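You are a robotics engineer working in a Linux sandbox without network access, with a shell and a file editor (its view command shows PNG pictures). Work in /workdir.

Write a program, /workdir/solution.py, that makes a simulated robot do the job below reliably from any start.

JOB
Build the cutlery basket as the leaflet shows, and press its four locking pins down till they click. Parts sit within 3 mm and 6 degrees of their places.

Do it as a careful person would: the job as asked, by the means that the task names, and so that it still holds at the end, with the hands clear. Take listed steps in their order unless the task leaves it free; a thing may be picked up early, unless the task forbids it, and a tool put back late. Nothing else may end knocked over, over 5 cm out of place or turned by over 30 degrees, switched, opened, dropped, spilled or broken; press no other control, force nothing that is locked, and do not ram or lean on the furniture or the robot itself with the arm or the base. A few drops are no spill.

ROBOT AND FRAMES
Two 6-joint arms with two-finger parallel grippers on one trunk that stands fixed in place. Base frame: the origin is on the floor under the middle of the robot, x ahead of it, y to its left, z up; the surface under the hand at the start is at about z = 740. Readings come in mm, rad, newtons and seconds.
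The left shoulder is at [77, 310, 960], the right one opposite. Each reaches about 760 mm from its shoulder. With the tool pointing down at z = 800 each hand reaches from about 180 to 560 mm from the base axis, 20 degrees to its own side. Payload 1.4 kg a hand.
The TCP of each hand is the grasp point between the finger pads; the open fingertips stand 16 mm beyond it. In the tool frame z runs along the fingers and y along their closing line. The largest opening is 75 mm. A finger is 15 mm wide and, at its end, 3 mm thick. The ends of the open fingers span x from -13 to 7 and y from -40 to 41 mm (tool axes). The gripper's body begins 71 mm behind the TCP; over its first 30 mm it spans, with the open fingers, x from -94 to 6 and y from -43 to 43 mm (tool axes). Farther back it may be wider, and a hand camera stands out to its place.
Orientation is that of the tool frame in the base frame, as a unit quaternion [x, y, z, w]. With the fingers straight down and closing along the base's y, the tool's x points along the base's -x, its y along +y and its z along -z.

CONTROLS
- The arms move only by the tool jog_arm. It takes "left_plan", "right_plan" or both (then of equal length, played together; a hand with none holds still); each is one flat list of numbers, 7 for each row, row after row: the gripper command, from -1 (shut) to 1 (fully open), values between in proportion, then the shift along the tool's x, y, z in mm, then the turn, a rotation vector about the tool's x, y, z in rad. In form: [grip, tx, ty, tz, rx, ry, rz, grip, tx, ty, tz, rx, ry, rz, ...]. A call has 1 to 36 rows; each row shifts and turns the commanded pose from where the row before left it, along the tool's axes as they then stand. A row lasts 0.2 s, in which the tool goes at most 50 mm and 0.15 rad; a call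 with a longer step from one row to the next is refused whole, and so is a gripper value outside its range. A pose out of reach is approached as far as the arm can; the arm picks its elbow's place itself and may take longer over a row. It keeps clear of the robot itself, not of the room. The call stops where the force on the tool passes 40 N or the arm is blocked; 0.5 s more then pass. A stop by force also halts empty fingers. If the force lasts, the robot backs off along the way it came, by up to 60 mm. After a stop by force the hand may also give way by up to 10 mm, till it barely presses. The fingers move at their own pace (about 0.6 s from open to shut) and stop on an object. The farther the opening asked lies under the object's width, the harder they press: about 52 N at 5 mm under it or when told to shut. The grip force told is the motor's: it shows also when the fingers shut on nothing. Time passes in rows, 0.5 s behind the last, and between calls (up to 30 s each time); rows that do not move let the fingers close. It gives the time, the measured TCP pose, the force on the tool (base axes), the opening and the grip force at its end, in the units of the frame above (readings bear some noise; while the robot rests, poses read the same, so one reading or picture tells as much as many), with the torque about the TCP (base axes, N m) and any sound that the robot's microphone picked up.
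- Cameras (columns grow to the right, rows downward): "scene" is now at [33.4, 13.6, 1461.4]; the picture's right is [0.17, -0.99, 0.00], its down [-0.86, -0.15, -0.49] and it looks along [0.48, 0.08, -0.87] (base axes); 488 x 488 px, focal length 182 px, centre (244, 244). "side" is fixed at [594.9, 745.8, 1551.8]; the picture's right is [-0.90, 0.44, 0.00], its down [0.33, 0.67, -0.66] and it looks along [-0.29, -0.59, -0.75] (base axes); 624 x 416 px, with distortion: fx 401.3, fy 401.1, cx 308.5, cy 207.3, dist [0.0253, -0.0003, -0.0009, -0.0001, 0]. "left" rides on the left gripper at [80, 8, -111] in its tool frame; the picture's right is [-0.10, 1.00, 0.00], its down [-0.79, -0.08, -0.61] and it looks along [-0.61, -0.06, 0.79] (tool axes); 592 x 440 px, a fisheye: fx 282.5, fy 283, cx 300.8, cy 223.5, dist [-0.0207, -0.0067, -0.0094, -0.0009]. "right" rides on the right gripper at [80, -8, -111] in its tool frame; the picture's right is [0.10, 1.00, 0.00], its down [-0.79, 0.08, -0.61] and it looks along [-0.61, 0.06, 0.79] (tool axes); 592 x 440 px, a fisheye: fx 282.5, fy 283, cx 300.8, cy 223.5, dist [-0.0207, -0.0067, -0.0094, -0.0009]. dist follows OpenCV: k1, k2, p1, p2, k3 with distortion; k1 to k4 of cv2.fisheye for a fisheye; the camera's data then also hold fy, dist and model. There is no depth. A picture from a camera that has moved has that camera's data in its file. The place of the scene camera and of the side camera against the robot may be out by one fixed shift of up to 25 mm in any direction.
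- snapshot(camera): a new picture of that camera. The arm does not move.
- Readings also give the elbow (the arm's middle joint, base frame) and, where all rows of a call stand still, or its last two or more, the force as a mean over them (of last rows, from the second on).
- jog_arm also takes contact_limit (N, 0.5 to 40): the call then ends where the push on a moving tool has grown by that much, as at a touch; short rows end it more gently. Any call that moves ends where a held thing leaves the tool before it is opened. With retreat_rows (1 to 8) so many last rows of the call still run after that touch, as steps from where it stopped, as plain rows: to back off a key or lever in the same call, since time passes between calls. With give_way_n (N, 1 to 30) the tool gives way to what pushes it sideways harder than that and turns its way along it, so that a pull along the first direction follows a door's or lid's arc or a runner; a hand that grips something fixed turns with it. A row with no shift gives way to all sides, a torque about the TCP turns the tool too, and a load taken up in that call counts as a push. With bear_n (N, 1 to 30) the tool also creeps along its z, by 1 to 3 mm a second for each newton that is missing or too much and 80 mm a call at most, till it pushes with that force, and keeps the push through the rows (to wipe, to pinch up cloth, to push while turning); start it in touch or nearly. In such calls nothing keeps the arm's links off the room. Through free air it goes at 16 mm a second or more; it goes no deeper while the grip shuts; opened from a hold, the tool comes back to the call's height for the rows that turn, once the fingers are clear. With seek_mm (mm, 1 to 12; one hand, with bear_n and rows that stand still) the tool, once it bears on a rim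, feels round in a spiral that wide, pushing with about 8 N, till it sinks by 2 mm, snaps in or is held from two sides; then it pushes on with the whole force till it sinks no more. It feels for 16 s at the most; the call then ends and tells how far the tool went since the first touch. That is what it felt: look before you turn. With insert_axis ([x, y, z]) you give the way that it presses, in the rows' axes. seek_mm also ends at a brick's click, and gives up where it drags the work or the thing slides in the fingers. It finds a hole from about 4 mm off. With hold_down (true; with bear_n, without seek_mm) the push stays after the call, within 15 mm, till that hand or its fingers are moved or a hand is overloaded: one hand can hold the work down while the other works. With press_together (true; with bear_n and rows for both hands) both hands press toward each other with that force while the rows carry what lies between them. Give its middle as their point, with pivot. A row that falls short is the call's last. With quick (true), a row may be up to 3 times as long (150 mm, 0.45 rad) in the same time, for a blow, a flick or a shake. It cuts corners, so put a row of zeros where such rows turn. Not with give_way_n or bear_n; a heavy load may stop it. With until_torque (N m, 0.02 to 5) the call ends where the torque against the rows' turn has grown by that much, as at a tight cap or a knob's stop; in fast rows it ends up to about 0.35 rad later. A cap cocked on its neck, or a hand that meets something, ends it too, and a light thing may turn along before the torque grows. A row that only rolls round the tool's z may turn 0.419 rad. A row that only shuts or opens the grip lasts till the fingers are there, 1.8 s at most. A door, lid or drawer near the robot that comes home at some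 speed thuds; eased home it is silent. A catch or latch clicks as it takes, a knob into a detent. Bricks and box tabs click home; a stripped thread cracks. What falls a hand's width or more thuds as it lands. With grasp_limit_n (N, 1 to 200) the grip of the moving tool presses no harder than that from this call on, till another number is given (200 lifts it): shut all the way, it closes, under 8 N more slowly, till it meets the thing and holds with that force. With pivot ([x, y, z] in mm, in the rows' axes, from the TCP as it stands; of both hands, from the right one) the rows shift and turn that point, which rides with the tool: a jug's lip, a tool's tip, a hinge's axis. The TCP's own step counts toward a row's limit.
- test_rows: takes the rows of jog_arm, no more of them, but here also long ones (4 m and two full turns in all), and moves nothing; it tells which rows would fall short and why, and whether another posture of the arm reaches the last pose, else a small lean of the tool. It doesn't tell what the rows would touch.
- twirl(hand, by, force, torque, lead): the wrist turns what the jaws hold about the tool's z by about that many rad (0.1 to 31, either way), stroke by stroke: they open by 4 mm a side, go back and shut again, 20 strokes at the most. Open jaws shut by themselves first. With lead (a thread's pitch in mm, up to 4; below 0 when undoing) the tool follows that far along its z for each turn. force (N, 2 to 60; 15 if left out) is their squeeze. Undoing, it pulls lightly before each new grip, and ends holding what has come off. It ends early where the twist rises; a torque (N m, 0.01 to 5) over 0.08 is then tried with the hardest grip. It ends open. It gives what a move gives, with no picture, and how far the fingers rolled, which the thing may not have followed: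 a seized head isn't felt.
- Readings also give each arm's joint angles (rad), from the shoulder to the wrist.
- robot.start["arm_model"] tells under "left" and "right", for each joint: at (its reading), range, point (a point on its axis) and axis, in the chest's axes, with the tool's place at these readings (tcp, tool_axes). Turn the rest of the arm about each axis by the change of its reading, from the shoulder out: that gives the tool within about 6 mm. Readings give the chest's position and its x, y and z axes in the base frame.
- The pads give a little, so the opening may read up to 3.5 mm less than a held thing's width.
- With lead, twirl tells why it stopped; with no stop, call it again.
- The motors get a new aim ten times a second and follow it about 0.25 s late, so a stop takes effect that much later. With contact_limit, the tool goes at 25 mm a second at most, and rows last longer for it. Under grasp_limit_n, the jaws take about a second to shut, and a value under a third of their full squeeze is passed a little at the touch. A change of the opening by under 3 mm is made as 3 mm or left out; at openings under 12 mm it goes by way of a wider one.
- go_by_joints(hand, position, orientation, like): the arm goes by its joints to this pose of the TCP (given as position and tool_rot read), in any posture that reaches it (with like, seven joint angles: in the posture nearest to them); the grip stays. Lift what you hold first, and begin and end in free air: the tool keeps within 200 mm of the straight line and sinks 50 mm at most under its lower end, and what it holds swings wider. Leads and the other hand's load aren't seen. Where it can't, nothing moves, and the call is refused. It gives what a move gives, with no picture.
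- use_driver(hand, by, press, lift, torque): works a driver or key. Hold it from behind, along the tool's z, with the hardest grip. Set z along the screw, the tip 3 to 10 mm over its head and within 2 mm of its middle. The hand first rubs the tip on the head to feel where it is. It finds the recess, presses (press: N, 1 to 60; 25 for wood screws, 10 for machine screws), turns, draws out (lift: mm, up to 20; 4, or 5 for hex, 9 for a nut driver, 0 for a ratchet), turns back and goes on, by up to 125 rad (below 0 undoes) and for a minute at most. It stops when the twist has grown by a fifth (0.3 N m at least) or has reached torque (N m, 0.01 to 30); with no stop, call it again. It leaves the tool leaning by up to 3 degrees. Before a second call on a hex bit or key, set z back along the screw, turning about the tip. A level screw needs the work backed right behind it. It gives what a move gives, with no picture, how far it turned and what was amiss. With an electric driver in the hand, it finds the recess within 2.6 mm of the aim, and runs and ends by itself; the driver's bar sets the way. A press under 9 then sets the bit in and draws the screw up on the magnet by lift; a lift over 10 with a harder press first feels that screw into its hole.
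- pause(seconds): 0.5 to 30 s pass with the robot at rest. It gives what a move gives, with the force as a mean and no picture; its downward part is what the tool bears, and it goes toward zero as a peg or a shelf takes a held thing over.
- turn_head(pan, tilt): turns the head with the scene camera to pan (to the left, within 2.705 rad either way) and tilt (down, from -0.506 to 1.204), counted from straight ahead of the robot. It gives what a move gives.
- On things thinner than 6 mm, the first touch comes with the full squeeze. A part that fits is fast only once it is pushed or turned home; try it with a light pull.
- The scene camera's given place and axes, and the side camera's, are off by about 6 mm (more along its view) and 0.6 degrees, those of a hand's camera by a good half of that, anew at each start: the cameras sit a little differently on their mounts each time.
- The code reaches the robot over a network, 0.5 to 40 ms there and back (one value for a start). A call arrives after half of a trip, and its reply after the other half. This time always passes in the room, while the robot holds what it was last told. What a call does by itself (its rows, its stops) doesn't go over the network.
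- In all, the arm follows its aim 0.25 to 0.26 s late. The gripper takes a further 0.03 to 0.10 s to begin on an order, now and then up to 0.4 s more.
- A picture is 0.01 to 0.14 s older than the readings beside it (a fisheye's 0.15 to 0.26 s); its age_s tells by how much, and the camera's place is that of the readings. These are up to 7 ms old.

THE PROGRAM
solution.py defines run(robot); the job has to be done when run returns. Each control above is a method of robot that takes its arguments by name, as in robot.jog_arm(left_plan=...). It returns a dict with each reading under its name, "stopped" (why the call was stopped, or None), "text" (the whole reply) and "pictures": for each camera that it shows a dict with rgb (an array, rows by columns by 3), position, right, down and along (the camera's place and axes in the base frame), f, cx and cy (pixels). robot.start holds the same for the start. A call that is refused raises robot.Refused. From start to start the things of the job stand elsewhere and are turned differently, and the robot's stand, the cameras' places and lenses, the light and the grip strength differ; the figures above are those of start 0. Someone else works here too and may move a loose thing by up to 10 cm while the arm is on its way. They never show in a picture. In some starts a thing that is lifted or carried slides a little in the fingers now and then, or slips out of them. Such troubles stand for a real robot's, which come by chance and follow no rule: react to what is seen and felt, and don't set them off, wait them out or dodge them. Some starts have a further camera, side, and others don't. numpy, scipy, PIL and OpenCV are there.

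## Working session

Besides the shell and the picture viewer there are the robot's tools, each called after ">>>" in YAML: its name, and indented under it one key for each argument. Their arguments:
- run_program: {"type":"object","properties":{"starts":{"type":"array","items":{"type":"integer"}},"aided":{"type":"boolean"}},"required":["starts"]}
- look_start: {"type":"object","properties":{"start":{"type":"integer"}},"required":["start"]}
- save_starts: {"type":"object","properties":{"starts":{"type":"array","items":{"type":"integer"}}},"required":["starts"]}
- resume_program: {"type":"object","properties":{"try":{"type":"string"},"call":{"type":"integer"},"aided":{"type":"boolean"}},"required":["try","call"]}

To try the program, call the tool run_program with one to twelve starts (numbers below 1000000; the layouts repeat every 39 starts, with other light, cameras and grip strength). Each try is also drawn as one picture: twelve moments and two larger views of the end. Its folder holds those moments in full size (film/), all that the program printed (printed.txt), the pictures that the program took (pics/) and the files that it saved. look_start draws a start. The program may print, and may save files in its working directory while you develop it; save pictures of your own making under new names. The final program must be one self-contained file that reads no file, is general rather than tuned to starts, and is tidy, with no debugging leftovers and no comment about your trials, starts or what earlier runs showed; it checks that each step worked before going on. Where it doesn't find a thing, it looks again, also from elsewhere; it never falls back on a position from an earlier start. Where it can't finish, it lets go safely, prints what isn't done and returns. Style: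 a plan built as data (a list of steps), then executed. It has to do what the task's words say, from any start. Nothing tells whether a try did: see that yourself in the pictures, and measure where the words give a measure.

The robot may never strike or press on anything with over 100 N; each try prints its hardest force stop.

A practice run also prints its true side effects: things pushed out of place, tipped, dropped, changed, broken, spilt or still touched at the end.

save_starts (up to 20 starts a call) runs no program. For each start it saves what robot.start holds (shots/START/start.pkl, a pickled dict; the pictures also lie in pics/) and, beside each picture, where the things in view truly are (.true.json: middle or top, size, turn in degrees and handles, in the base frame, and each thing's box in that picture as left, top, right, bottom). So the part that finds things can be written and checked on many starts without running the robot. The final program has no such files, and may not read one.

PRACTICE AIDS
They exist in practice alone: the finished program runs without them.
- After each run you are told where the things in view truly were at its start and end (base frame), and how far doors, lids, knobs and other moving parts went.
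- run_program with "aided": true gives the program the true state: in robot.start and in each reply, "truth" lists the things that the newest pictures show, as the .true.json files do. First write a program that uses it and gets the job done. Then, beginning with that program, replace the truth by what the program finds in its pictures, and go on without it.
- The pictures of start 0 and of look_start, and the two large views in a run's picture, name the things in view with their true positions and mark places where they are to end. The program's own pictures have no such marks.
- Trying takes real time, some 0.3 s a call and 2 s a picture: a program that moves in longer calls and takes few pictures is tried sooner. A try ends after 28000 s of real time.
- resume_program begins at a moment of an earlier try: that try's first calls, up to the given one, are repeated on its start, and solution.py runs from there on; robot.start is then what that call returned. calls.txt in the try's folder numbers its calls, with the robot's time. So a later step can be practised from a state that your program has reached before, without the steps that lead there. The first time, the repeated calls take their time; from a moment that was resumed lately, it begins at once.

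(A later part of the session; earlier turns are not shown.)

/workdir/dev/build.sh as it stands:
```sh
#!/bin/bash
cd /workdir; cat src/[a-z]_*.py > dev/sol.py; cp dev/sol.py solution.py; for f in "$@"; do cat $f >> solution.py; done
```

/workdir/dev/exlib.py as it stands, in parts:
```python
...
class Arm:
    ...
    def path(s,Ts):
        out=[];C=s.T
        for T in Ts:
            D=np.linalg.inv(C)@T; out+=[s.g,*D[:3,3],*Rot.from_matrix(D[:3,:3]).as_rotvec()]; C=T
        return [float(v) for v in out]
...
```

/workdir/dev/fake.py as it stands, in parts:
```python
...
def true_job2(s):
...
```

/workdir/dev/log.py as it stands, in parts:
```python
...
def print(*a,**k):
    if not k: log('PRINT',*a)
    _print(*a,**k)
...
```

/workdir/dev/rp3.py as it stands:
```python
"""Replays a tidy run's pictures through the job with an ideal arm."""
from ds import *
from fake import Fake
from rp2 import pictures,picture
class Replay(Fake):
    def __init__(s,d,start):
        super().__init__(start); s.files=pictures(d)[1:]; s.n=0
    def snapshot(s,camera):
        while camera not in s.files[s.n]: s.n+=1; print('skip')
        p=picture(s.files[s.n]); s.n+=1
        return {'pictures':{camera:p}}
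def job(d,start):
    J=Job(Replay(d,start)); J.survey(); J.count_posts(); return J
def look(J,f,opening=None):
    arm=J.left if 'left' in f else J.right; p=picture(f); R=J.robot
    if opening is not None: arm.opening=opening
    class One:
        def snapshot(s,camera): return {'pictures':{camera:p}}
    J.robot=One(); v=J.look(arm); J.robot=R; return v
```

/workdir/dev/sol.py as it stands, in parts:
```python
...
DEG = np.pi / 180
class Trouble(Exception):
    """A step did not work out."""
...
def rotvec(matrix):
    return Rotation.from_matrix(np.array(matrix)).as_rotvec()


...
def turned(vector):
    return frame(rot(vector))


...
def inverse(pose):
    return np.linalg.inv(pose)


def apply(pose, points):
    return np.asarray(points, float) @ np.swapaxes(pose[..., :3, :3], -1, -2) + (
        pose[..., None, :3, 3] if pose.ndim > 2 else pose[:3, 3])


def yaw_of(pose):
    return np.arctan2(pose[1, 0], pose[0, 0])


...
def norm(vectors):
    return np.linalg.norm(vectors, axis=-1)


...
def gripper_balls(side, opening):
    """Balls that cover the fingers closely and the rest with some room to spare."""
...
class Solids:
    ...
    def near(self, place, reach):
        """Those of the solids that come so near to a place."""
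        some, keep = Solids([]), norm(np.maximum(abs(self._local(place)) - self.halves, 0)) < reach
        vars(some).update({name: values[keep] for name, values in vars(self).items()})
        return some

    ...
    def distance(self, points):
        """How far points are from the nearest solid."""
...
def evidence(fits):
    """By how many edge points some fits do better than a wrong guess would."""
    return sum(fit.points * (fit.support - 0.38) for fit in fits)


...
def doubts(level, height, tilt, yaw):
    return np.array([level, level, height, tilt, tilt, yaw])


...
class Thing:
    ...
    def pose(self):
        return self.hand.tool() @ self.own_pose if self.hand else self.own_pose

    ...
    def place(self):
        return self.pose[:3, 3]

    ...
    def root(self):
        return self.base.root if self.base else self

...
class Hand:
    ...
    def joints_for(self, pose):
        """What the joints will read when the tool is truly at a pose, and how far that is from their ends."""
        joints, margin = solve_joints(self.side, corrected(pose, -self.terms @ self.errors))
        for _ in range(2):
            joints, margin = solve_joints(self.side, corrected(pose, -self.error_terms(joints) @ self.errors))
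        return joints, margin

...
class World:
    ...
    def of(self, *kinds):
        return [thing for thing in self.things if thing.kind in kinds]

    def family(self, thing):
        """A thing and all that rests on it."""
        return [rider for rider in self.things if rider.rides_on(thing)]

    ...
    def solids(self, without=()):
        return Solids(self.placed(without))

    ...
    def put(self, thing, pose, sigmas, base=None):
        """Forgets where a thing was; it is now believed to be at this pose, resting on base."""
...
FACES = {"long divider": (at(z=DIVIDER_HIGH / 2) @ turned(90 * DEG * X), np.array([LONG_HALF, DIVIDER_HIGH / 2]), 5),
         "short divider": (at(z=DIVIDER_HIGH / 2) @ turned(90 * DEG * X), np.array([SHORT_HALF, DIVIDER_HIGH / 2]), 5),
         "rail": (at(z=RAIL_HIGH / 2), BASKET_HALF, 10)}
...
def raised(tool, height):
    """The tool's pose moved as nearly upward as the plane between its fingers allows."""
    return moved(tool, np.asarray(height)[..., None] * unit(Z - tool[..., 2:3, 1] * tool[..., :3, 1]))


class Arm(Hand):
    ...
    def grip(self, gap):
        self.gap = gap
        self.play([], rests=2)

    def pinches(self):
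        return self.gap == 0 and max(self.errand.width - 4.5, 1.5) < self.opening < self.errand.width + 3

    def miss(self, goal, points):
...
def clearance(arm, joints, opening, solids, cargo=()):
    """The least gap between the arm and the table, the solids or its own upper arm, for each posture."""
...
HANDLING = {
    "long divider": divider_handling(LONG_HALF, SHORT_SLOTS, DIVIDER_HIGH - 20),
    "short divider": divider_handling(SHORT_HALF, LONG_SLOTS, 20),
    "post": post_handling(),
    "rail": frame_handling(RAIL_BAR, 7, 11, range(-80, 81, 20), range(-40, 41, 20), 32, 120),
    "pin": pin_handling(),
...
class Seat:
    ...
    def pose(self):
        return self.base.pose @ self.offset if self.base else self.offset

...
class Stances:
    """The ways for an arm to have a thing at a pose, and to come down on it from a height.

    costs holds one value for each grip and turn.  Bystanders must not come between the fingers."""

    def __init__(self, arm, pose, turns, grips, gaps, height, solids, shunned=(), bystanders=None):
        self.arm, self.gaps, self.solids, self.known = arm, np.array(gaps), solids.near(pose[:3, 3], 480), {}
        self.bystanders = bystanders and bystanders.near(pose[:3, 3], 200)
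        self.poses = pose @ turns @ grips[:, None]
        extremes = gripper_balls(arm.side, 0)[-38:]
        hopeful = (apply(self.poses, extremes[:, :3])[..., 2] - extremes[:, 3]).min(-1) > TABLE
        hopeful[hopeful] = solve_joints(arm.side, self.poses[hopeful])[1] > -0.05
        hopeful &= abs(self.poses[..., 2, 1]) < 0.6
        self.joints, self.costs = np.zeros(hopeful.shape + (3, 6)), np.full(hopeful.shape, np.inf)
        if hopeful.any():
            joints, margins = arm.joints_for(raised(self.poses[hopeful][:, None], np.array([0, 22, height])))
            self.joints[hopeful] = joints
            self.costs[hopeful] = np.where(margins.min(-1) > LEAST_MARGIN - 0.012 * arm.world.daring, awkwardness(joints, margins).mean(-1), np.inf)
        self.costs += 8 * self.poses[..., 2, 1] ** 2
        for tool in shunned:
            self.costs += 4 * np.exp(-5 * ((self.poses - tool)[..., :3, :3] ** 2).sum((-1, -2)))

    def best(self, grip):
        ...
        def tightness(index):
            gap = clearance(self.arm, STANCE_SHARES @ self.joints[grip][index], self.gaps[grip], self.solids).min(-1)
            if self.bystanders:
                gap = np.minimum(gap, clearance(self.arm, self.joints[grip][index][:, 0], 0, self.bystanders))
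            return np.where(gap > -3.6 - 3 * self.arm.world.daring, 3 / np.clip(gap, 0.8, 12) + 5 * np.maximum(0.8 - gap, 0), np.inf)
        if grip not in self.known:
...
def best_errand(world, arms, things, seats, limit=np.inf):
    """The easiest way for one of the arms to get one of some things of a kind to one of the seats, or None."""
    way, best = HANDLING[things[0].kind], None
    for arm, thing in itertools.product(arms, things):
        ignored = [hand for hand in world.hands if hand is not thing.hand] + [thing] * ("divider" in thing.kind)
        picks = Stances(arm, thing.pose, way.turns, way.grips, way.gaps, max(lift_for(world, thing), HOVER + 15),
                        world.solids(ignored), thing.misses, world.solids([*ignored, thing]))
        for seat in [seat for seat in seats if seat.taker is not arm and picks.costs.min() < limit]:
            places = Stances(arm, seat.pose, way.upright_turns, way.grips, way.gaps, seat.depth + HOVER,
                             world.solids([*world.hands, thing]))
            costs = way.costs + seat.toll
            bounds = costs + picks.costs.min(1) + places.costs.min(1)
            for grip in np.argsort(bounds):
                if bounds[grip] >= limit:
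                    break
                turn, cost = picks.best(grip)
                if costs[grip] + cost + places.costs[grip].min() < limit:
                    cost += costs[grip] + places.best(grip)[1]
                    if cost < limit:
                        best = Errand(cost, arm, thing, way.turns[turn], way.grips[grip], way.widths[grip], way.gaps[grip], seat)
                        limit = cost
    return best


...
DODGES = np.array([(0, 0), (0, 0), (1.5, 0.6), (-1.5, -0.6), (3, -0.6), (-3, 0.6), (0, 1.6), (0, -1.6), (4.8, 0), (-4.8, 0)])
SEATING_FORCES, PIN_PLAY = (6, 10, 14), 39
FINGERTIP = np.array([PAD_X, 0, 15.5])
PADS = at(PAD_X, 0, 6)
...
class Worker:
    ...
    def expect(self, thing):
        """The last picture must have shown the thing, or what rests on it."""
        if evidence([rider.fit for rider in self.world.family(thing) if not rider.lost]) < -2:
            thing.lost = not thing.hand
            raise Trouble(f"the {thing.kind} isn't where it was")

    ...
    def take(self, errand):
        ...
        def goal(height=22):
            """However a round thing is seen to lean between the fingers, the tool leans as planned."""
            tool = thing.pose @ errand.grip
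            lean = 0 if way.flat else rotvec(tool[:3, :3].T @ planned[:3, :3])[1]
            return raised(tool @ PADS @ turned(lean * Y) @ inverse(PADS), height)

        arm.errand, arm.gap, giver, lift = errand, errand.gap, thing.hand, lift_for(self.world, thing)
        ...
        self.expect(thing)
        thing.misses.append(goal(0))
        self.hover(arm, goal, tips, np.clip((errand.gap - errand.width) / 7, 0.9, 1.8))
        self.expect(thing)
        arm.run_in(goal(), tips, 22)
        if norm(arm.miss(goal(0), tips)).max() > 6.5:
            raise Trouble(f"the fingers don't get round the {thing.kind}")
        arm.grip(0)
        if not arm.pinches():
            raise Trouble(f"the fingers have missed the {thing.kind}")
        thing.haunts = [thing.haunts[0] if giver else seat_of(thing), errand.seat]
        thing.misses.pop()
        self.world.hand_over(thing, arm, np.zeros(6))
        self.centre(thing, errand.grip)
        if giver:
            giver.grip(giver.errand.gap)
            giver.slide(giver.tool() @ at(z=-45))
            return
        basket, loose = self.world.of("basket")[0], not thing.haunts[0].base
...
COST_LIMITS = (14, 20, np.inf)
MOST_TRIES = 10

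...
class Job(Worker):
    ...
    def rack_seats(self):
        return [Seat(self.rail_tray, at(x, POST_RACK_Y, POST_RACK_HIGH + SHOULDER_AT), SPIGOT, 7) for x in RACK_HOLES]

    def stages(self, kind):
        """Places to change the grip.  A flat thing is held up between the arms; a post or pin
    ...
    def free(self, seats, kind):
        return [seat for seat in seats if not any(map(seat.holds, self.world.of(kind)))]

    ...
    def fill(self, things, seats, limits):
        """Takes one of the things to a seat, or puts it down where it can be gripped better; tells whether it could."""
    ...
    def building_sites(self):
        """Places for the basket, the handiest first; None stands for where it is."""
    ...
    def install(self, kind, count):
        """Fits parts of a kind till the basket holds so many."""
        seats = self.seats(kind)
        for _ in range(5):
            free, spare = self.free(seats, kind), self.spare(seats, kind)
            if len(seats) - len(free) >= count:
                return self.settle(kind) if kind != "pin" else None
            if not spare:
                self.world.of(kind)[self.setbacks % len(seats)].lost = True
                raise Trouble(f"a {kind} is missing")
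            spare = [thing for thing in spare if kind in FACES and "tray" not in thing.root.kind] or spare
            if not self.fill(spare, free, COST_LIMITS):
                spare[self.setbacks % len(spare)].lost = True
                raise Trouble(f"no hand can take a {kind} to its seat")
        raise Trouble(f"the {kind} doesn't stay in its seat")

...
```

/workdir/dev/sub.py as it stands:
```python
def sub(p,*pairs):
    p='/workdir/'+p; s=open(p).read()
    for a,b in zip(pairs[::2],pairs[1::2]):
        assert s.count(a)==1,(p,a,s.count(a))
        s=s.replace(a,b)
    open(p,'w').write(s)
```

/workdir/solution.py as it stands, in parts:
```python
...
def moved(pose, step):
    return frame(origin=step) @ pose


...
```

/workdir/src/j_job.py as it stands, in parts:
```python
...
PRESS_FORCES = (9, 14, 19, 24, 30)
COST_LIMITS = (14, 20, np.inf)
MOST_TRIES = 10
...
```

View /tmp/m.png

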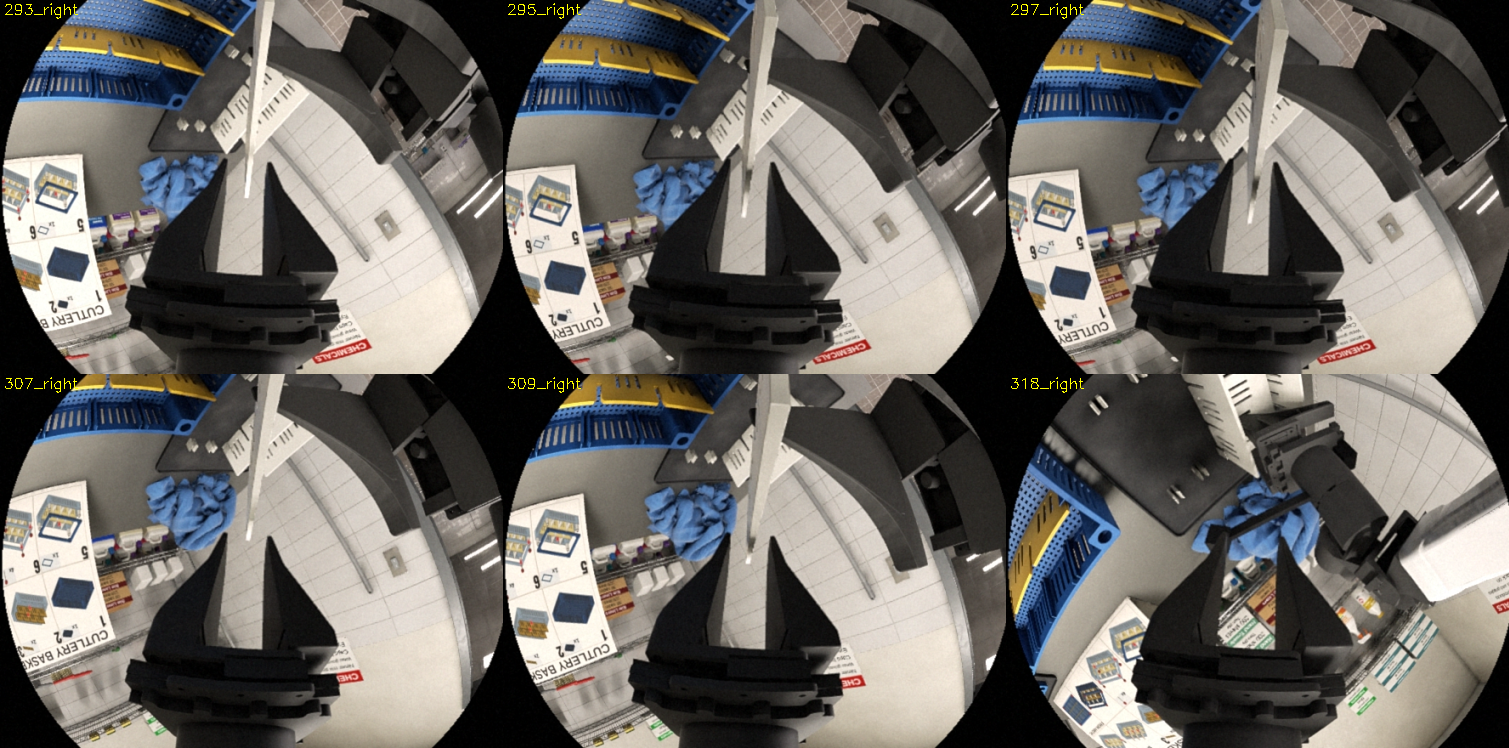

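```bash
cd /workdir; cat dev/sub.py; python3 - <<'E'
import sys; sys.path.insert(0,'dev')
from sub import sub
sub('src/h_grips.py',
'''    def __init__(self, arm, pose, turns, grips, gaps, height, solids, shunned=(), bystanders=None):
        self.arm, self.gaps, self.solids, self.known = arm, np.array(gaps), solids.near(pose[:3, 3], 480), {}
        self.bystanders = bystanders and bystanders.near(pose[:3, 3], 200)
''','''    def __init__(self, arm, pose, turns, grips, gaps, height, solids, shunned=(), bystanders=None, widths=None):
        self.arm, self.gaps, self.solids, self.known = arm, np.array(gaps), solids.near(pose[:3, 3], 480), {}
        self.bystanders, self.widths = bystanders and bystanders.near(pose[:3, 3], 200), widths
''',
'''    costs holds one value for each grip and turn.  Bystanders must not come between the fingers."""''',
'''    costs holds one value for each grip and turn.  Bystanders must not come between the fingers
    while these shut from a grip's gap to its width."""''',
'''                gap = np.minimum(gap, clearance(self.arm, self.joints[grip][index][:, 0], 0, self.bystanders))
''','''                openings = (0, *np.arange(self.widths[grip], self.gaps[grip], 4))
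                swept = np.vstack([gripper_balls(self.arm.side, opening)[:-32] for opening in openings])
                gap = np.minimum(gap, (self.bystanders.distance(apply(self.poses[grip][index], swept[:, :3])) - swept[:, 3]).min(-1))
''',
'''thing.misses, world.solids([*ignored, thing]))''','''thing.misses, world.solids([*ignored, thing]), way.widths)''')
sub('src/f_arm.py',
'''    def pinches(self):
        return self.gap == 0 and max(self.errand.width - 4.5, 1.5) < self.opening < self.errand.width + 3
''','''    def pinches(self, slack=3.0):
        return self.gap == 0 and max(self.errand.width - 4.5, 1.5) < self.opening < self.errand.width + slack
''')
sub('src/i_work.py',
'''        """The last picture must have shown the thing, or what rests on it."""
        if evidence([rider.fit for rider in self.world.family(thing) if not rider.lost]) < -2:
            thing.lost = not thing.hand
''','''        """The last picture must have shown the thing or what rests on it, unless fingers feel it."""
        if not thing.hand and evidence([rider.fit for rider in self.world.family(thing) if not rider.lost]) < -2:
            thing.lost = True
''',
'''            """However a round thing is seen to lean between the fingers, the tool leans as planned."""
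            tool = thing.pose @ errand.grip
            lean = 0 if way.flat else rotvec(tool[:3, :3].T @ planned[:3, :3])[1]
            return raised(tool @ PADS @ turned(lean * Y) @ inverse(PADS), height)
''','''            """However a round thing is seen to lean between the fingers, the tool leans as planned, or as near to that as it reaches."""
            tool = thing.pose @ errand.grip
            lean = 0 if way.flat else rotvec(tool[:3, :3].T @ planned[:3, :3])[1]
            tools = tool @ PADS @ turned(np.outer(lean + EASINGS, Y)) @ inverse(PADS)
            margins = arm.joints_for(raised(tools[:, None], np.array([0, 22])))[1].min(1)
            return raised(tools[np.argmax(margins > 0.03)], height)
''',
'''SEATING_FORCES, PIN_PLAY''','''EASINGS = np.array(sorted(np.arange(-6, 6.1, 0.5), key=abs)) * DEG
SEATING_FORCES, PIN_PLAY''',
'''        if not arm.pinches():
            raise Trouble(f"the fingers have missed the {thing.kind}")
''','''        if not arm.pinches(3 if way.flat else 1):
            raise Trouble(f"the fingers have missed the {thing.kind}, or caught more than that")
''')
sub('src/j_job.py',
'''        """Fits parts of a kind till the basket holds so many."""''',
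'''        """Fits parts of a kind till the basket holds so many.  A fallen flat one comes first, unless it proves hard to take."""''',
'''            spare = [thing for thing in spare if kind in FACES and "tray" not in thing.root.kind] or spare
            if not self.fill(spare, free, COST_LIMITS):
                spare[self.setbacks % len(spare)].lost = True
''','''            if kind in FACES and self.setbacks < 5:
                spare = [thing for thing in spare if "tray" not in thing.root.kind] or spare
            if not self.fill(spare, free, COST_LIMITS):
                spare[self.setbacks % len(spare)].lost = self.setbacks > 2
''',
'MOST_TRIES = 10','MOST_TRIES = 12')
E
cp dev/sol.py dev/sol_old.py; dev/build.sh; cd dev; cat > t50.py <<'E'
from rp3 import *
import sol_old
J=job('034_start209',209); w=J.world
print([(p.place,p.pose[:3,2]) for p in w.of('post')]); print(J.rail_tray.place,J.basket.place)
post=min(w.of('post'),key=lambda p:norm(p.place-(365,-243,751)))
rack=J.rack_seats(); free=J.free(rack,'post'); stages=J.stages('post')
for M in (sol_old,sol):
  for daring in (0,1):
    w.daring=daring
    for seats in (free,stages):
        t=time.time(); e=M.best_errand(w,J.arms,[post],seats)
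        if e: T=post.pose@e.turn@e.grip; print(M.__name__,daring,round(e.cost,1),apply(T,FINGERTIP),T[:3,2],e.gap,e.grip[:3,3],round(time.time()-t,1))
        else: print(M.__name__,daring,None,round(time.time()-t,1))
E
python3 t50.py
```

```text
def sub(p,*pairs):
    p='/workdir/'+p; s=open(p).read()
    for a,b in zip(pairs[::2],pairs[1::2]):
        assert s.count(a)==1,(p,a,s.count(a))
        s=s.replace(a,b)
    open(p,'w').write(s)
[(array([ 300.68, -375.22,  784.09]), array([0., 0., 1.])), (array([ 400.87, -363.06,  783.99]), array([0., 0., 1.])), (array([ 364.12, -241.61,  749.12]), array([-0.9 , -0.43,  0.02])), (array([ 569.89, -276.31,  765.02]), array([0.88, 0.11, 0.47]))]
[ 378.88 -393.55  739.93] [384.81 -64.7  740.03]
sol_old 0 31.0 [ 359.35 -243.85  743.46] [ 0.57  0.27 -0.78] 42 [ 4.2   0.   17.44] 1.1
sol_old 0 20.5 [ 350.42 -248.06  745.98] [ 0.22  0.1  -0.97] 42 [10.81  0.   22.  ] 3.8
sol_old 1 31.0 [ 359.35 -243.85  743.46] [ 0.57  0.27 -0.78] 42 [ 4.2   0.   17.44] 1.2
sol_old 1 20.5 [ 350.42 -248.06  745.98] [ 0.22  0.1  -0.97] 42 [10.81  0.   22.  ] 3.9
sol 0 None 1.0
sol 0 22.8 [ 377.61 -234.26  745.54] [-0.28  0.15 -0.95] 28 [-12.34   0.    15.13] 3.6
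sol 1 36.6 [ 357.07 -244.93  746.56] [ 0.57  0.27 -0.78] 42 [ 7.26  0.   20.01] 1.0
sol 1 22.8 [ 377.61 -234.26  745.54] [-0.28  0.15 -0.95] 28 [-12.34   0.    15.13] 3.6
```

```bash
cd /workdir; diff -r old/src_b12 src | grep -c '^[<>]'; diff -r old/src_b12 src | cut -c1-170; python3 -m py_compile solution.py && cmp solution.py dev/sol.py && echo built
```

```text
43
diff -r old/src_b12/f_arm.py src/f_arm.py
165,166c165,166
<     def pinches(self):
<         return self.gap == 0 and max(self.errand.width - 4.5, 1.5) < self.opening < self.errand.width + 3
---
>     def pinches(self, slack=3.0):
>         return self.gap == 0 and max(self.errand.width - 4.5, 1.5) < self.opening < self.errand.width + slack
diff -r old/src_b12/h_grips.py src/h_grips.py
130c130,131
<     costs holds one value for each grip and turn.  Bystanders must not come between the fingers."""
---
>     costs holds one value for each grip and turn.  Bystanders must not come between the fingers
>     while these shut from a grip's gap to its width."""
132c133
<     def __init__(self, arm, pose, turns, grips, gaps, height, solids, shunned=(), bystanders=None):
---
>     def __init__(self, arm, pose, turns, grips, gaps, height, solids, shunned=(), bystanders=None, widths=None):
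134c135
<         self.bystanders = bystanders and bystanders.near(pose[:3, 3], 200)
---
>         self.bystanders, self.widths = bystanders and bystanders.near(pose[:3, 3], 200), widths
154c155,157
<                 gap = np.minimum(gap, clearance(self.arm, self.joints[grip][index][:, 0], 0, self.bystanders))
---
>                 openings = (0, *np.arange(self.widths[grip], self.gaps[grip], 4))
>                 swept = np.vstack([gripper_balls(self.arm.side, opening)[:-32] for opening in openings])
>                 gap = np.minimum(gap, (self.bystanders.distance(apply(self.poses[grip][index], swept[:, :3])) - swept[:, 3]).min(-1))
190c193
<                         world.solids(ignored), thing.misses, world.solids([*ignored, thing]))
---
>                         world.solids(ignored), thing.misses, world.solids([*ignored, thing]), way.widths)
diff -r old/src_b12/i_work.py src/i_work.py
4a5
> EASINGS = np.array(sorted(np.arange(-6, 6.1, 0.5), key=abs)) * DEG
117,119c118,120
<         """The last picture must have shown the thing, or what rests on it."""
<         if evidence([rider.fit for rider in self.world.family(thing) if not rider.lost]) < -2:
<             thing.lost = not thing.hand
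---
>         """The last picture must have shown the thing or what rests on it, unless fingers feel it."""
>         if not thing.hand and evidence([rider.fit for rider in self.world.family(thing) if not rider.lost]) < -2:
>             thing.lost = True
138c139
<             """However a round thing is seen to lean between the fingers, the tool leans as planned."""
---
>             """However a round thing is seen to lean between the fingers, the tool leans as planned, or as near to that as it reaches."""
141c142,144
<             return raised(tool @ PADS @ turned(lean * Y) @ inverse(PADS), height)
---
>             tools = tool @ PADS @ turned(np.outer(lean + EASINGS, Y)) @ inverse(PADS)
>             margins = arm.joints_for(raised(tools[:, None], np.array([0, 22])))[1].min(1)
>             return raised(tools[np.argmax(margins > 0.03)], height)
159,160c162,163
<         if not arm.pinches():
<             raise Trouble(f"the fingers have missed the {thing.kind}")
---
>         if not arm.pinches(3 if way.flat else 1):
>             raise Trouble(f"the fingers have missed the {thing.kind}, or caught more than that")
diff -r old/src_b12/j_job.py src/j_job.py
8c8
< MOST_TRIES = 10
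---
> MOST_TRIES = 12
221c221
<         """Fits parts of a kind till the basket holds so many."""
---
>         """Fits parts of a kind till the basket holds so many.  A fallen flat one comes first, unless it proves hard to take."""
230c230,231
<             spare = [thing for thing in spare if kind in FACES and "tray" not in thing.root.kind] or spare
---
>             if kind in FACES and self.setbacks < 5:
>                 spare = [thing for thing in spare if "tray" not in thing.root.kind] or spare
232c233
<                 spare[self.setbacks % len(spare)].lost = True
---
>                 spare[self.setbacks % len(spare)].lost = self.setbacks > 2
built
```

```bash
cd /workdir; python3 - <<'E'
import sys; sys.path.insert(0,'dev')
from sub import sub
sub('src/j_job.py','COST_LIMITS = (14, 20, np.inf)','COST_LIMITS = (14, 20, 32, np.inf)')
E
dev/build.sh; cd dev; cat > t51.py <<'E'
from ds import *
from fake import true_job2
import sol_old
def pick(M,J,thing):
    w=J.world; way=HANDLING[thing.kind]; best=np.inf
    for arm in J.arms:
        ig=list(w.hands)+[thing]*('divider' in thing.kind)
        extra=(way.widths,) if M is sol else ()
        S=M.Stances(arm,thing.pose,way.turns,way.grips,way.gaps,max(way.lift,50),w.solids(ig),(),w.solids([*ig,thing]),*extra)
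        b=way.costs+S.costs.min(1)
        for g in np.argsort(b):
            if b[g]>=best: break
            best=min(best,way.costs[g]+S.best(g)[1])
    return best
for s in range(int(sys.argv[1]),39,2):
    J=true_job2(s); out=[]
    for t in [p for p in J.world.of('post') if not p.rack]+J.world.of('rail','basket')+J.world.of('pin','long divider','short divider')[::4]:
        a,b=pick(sol_old,J,t),pick(sol,J,t)
        if not abs(a-b)<1.0: out.append((t.kind,t.place.round().tolist(),round(float(a),1),round(float(b),1)))
    print(s,out,flush=True)
E
export OPENBLAS_NUM_THREADS=1; (timeout 280 python3 t51.py 0 > /tmp/a0.txt 2>&1 & timeout 280 python3 t51.py 1 > /tmp/a1.txt 2>&1; wait); sort -n /tmp/a0.txt /tmp/a1.txt | cut -c1-220
```

```text
0 []
1 []
2 []
3 []
4 []
5 []
6 []
7 []
8 []
9 []
10 []
11 []
12 []
13 []
14 [('post', [365.0, -243.0, 751.0], 10.4, 13.5)]
15 []
16 []
17 []
18 []
19 []
20 []
21 []
22 []
23 []
24 []
25 []
26 []
27 []
28 []
29 []
30 []
31 []
32 []
33 []
34 [('post', [364.0, -263.0, 755.0], 16.9, 33.6)]
35 []
36 []
37 []
38 []
```

```bash
cd /workdir; for f in runs/0[23]*_start{34,73,112}/log.txt; do echo $f; grep "TAKE\|PRINT\|POSTS\|grip 0" $f | cut -c1-200 | head -14; done; ls shots/34
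```

```text
runs/0[23]*_start34/log.txt
runs/022_start73/log.txt
[130|42] PRINT Setback: a post isn't found
[218|68] POSTS [([416.0, -356.0, 784.0], 0), ([518.0, -354.0, 784.0], 0), ([364.0, -265.0, 757.0], 89), ([696.0, -306.0, 763.0], 67)]
[243|72] POSTS [([416.0, -357.0, 784.0], 0), ([517.0, -355.0, 784.0], 0), ([361.0, -265.0, 755.0], 85), ([697.0, -305.0, 759.0], 59)]
[243|72] TAKE post right cost 16.5 at [ 361.4 -265.   755.2] tool z [0.19, -0.24, -0.95] phi 75 grip [10.8  0.  22. ] 42 q [0.3 0.5 2.2 0.3 1.8 0.2]
[275|78]   grip 0 23.8
[301|94] TAKE post right cost 6.2 at [ 417.6 -305.6  767.1] tool z [0.05, -0.41, -0.91] phi 40 grip [ 2.8  0.  24.1] 42 q [0.1 0.6 1.9 0.6 2.  1.6]
[316|100]   grip 0 20.3
[352|122] TAKE post right cost 16.6 at [ 696.7 -303.6  759.5] tool z [0.65, -0.22, -0.73] phi 80 grip [11.3  0.  15. ] 32 q [ 0.1  1.2  1.   0.2  1.8 -0. ]
[376|130]   grip 0 21.4
[406|150] TAKE post right cost 6.6 at [ 384.4 -325.5  766.6] tool z [0.46, -0.0, -0.89] phi 40 grip [ 2.8  0.  24.1] 42 q [-0.1  0.3  2.5 -0.1  1.5 -0.1]
[422|158]   grip 0 20.7
[450|175] TAKE basket right cost 1.9 at [489.1 -58.2 740. ] tool z [0.0, 0.0, -1.0] phi 0 grip [-37.  100.7  58. ] 36 q [ 0.7  0.7  1.6  0.8  1.6 -0.9]
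[469|181]   grip 0 5.9
[481|188] TAKE long divider left cost 1.8 at [476.1 210.3 744.3] tool z [0.25, -0.02, -0.97] phi -15 grip [-16.5   0.   69. ] 24 q [0.2 0.6 1.8 0.5 1.6 0.1]
runs/027_start112/log.txt
[123|42] POSTS [([418.0, -355.0, 784.0], 0), ([519.0, -353.0, 784.0], 0), ([365.0, -264.0, 757.0], 88), ([702.0, -302.0, 754.0], 69)]
[123|42] TAKE basket right cost 1.9 at [491.6 -59.6 740. ] tool z [-0.0, 0.0, -1.0] phi 0 grip [-37.  100.7  58. ] 36 q [ 0.6  0.7  1.6  0.8  1.6 -0.9]
[164|48]   grip 0 10.4
[175|55] TAKE post right cost 29.5 at [ 364.9 -264.4  756.8] tool z [-0.39, -0.24, -0.89] phi -65 grip [-12.1   0.   18.4] 32 q [0.2 1.  1.3 1.2 1.7 0.3]
[209|63]   grip 0 20.9
[250|88] TAKE post right cost 20.2 at [ 702.2 -301.6  753.8] tool z [0.58, 0.04, -0.81] phi 75 grip [10.8  0.  16. ] 32 q [-0.   1.3  0.7  0.5  1.5 -0.1]
[291|103]   grip 0 20.2
[324|125] TAKE post right cost 7.0 at [ 384.7 -323.3  765.4] tool z [0.46, -0.0, -0.89] phi 40 grip [ 2.8  0.  24.1] 42 q [-0.1  0.3  2.5 -0.1  1.5 -0.1]
[340|133]   grip 0 20.5
[429|201] TAKE long divider left cost 1.9 at [478.8 210.8 744.6] tool z [0.25, -0.02, -0.97] phi -15 grip [-28.5   0.   59. ] 24.0 q [0.2 0.6 1.8 0.5 1.6 0.1]
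[454|210]   grip 0 3.2
[495|242] TAKE long divider left cost 1.6 at [475.5 165.8 745.2] tool z [0.26, -0.02, -0.97] phi -15 grip [-4.5  0.  59. ] 24.0 q [0.3 0.7 1.6 0.5 1.6 0.2]
[515|251]   grip 0 3.6
[554|280] TAKE short divider left cost 3.1 at [484.2 255.4 744.8] tool z [0.5, -0.05, -0.86] phi -30 grip [-5.6  0.  57.7] 24.0 q [ 0.1  0.5  2.   0.1  1.6 -0. ]
pics
start.pklgrep: runs/0[23]*_start34/log.txt: No such file or directory
```

```bash
cd /workdir/dev; cat > t52.py <<'E'
from rp3 import *
import sol_old
d,s,at_=sys.argv[1],int(sys.argv[2]),eval(sys.argv[3])
J=job(d,s); w=J.world
post=min(w.of('post'),key=lambda p:norm(p.place-at_)); print(d,post.place,post.pose[:3,2],apply(inverse(J.rail_tray.pose),post.place))
rack=J.rack_seats(); free=J.free(rack,'post')
for moved_basket in (0,1):
  if moved_basket:
    site=J.building_sites()[0]; print('site',None if site is None else (site[:3,3],yaw_of(site)))
    if site is None: break
    w.put(J.basket,site,doubts(1,.1,.001,.01))
  stages=J.stages('post')
  for M in (sol_old,sol):
    for name,seats in (('rack',free),('stage',stages)):
        e=M.best_errand(w,J.arms,[post],seats)
        if e: T=post.pose@e.turn@e.grip; print(M.__name__,name,round(e.cost,1),apply(T,FINGERTIP),T[:3,2],e.gap,e.grip[:3,3])
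        else: print(M.__name__,name,None)
E
export OPENBLAS_NUM_THREADS=1; (python3 t52.py 027_start112 34 "(364,-263,755)" > /tmp/a0.txt 2>&1 & python3 t52.py 034_start209 209 "(365,-243,751)" > /tmp/a1.txt 2>&1; wait); cat /tmp/a0.txt /tmp/a1.txt | tail -40
```

```text
027_start112 [ 364.   -265.02  756.94] [1.   0.02 0.03] [-126.3   120.06   17.01]
sol_old rack 31.3 [ 372.34 -265.62  754.24] [-0.47 -0.23 -0.85] 32 [-11.89   0.    13.4 ]
sol_old stage 15.8 [ 379.5  -265.57  754.04] [-0.14 -0.26 -0.96] 42 [-12.34   0.    15.13]
sol rack None
sol stage 29.8 [ 379.5  -265.57  754.04] [-0.14 -0.26 -0.96] 42 [-12.34   0.    15.13]
site (array([410.  , -45.37, 740.  ]), np.float64(1.5707963267948963))
sol_old rack 26.2 [ 372.34 -265.62  754.24] [-0.47 -0.23 -0.85] 42 [-11.89   0.    13.4 ]
sol_old stage 15.8 [ 379.5  -265.57  754.04] [-0.14 -0.26 -0.96] 42 [-12.34   0.    15.13]
sol rack None
sol stage 29.8 [ 379.5  -265.57  754.04] [-0.14 -0.26 -0.96] 42 [-12.34   0.    15.13]
034_start209 [ 364.12 -241.61  749.12] [-0.9  -0.43  0.02] [  3.51 152.62   9.18]
sol_old rack 31.0 [ 359.35 -243.85  743.46] [ 0.57  0.27 -0.78] 42 [ 4.2   0.   17.44]
sol_old stage 20.5 [ 350.42 -248.06  745.98] [ 0.22  0.1  -0.97] 42 [10.81  0.   22.  ]
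sol rack None
sol stage 22.8 [ 377.61 -234.26  745.54] [-0.28  0.15 -0.95] 28 [-12.34   0.    15.13]
site (array([365. , -19.7, 740. ]), np.float64(0.0))
sol_old rack 12.5 [ 376.96 -235.55  745.85] [-0.47 -0.22 -0.86] 28 [-11.89   0.    19.4 ]
sol_old stage 11.7 [ 377.21 -235.43  745.71] [-0.4  -0.19 -0.9 ] 28 [-12.14   0.    18.35]
sol rack 12.5 [ 376.96 -235.55  745.85] [-0.47 -0.22 -0.86] 28 [-11.89   0.    19.4 ]
sol stage 11.7 [ 377.21 -235.43  745.71] [-0.4  -0.19 -0.9 ] 28 [-12.14   0.    18.35]
```

```bash
cd /workdir; python3 - <<'E'
import sys; sys.path.insert(0,'dev')
from sub import sub
sub('src/i_work.py','arm.pinches(3 if way.flat else 1)','arm.pinches(3 if way.flat else 1.5)')
E
cp -r src old/src_b14; dev/build.sh dev/log.py; python3 -m py_compile solution.py && echo ok; cd dev; cat > t53.py <<'E'
from rp3 import *
J=job('034_start204',204); w=J.world
post=max(w.of('post'),key=lambda p:p.place[0])
for p in w.of('post'):
    if p is not post: p.lost=True
J.look=lambda *a,**k:None; J.expect=lambda t:None
st=J.stages('post')
for daring in range(4):
    w.daring=daring; e=best_errand(w,J.arms,[post],st); print(daring,e and round(e.cost,1))
    if e: break
post.own_pose=moved(post.pose,(9,0,-2))
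try: J.take(e)
except Trouble as t: print(t)
print(J.right.joints,J.right.tool()[:3,2])
E
python3 t53.py
```

```text
ok
0 None
1 None
2 None
3 71.2
the fingers have missed the post, or caught more than that
[0.11 1.48 0.47 0.37 1.62 0.13] [ 0.77 -0.   -0.64]
```

```bash
cd /workdir && ls && wc -l solution.py && cat dev/build.sh && python3 -m py_compile solution.py && echo ok
```

```text
__pycache__
dev
old
pics
runs
shots
solution.py
src
start0
tr.py
tr2.py
2801 solution.py
#!/bin/bash
cd /workdir; cat src/[a-z]_*.py > dev/sol.py; cp dev/sol.py solution.py; for f in "$@"; do cat $f >> solution.py; done
ok
```

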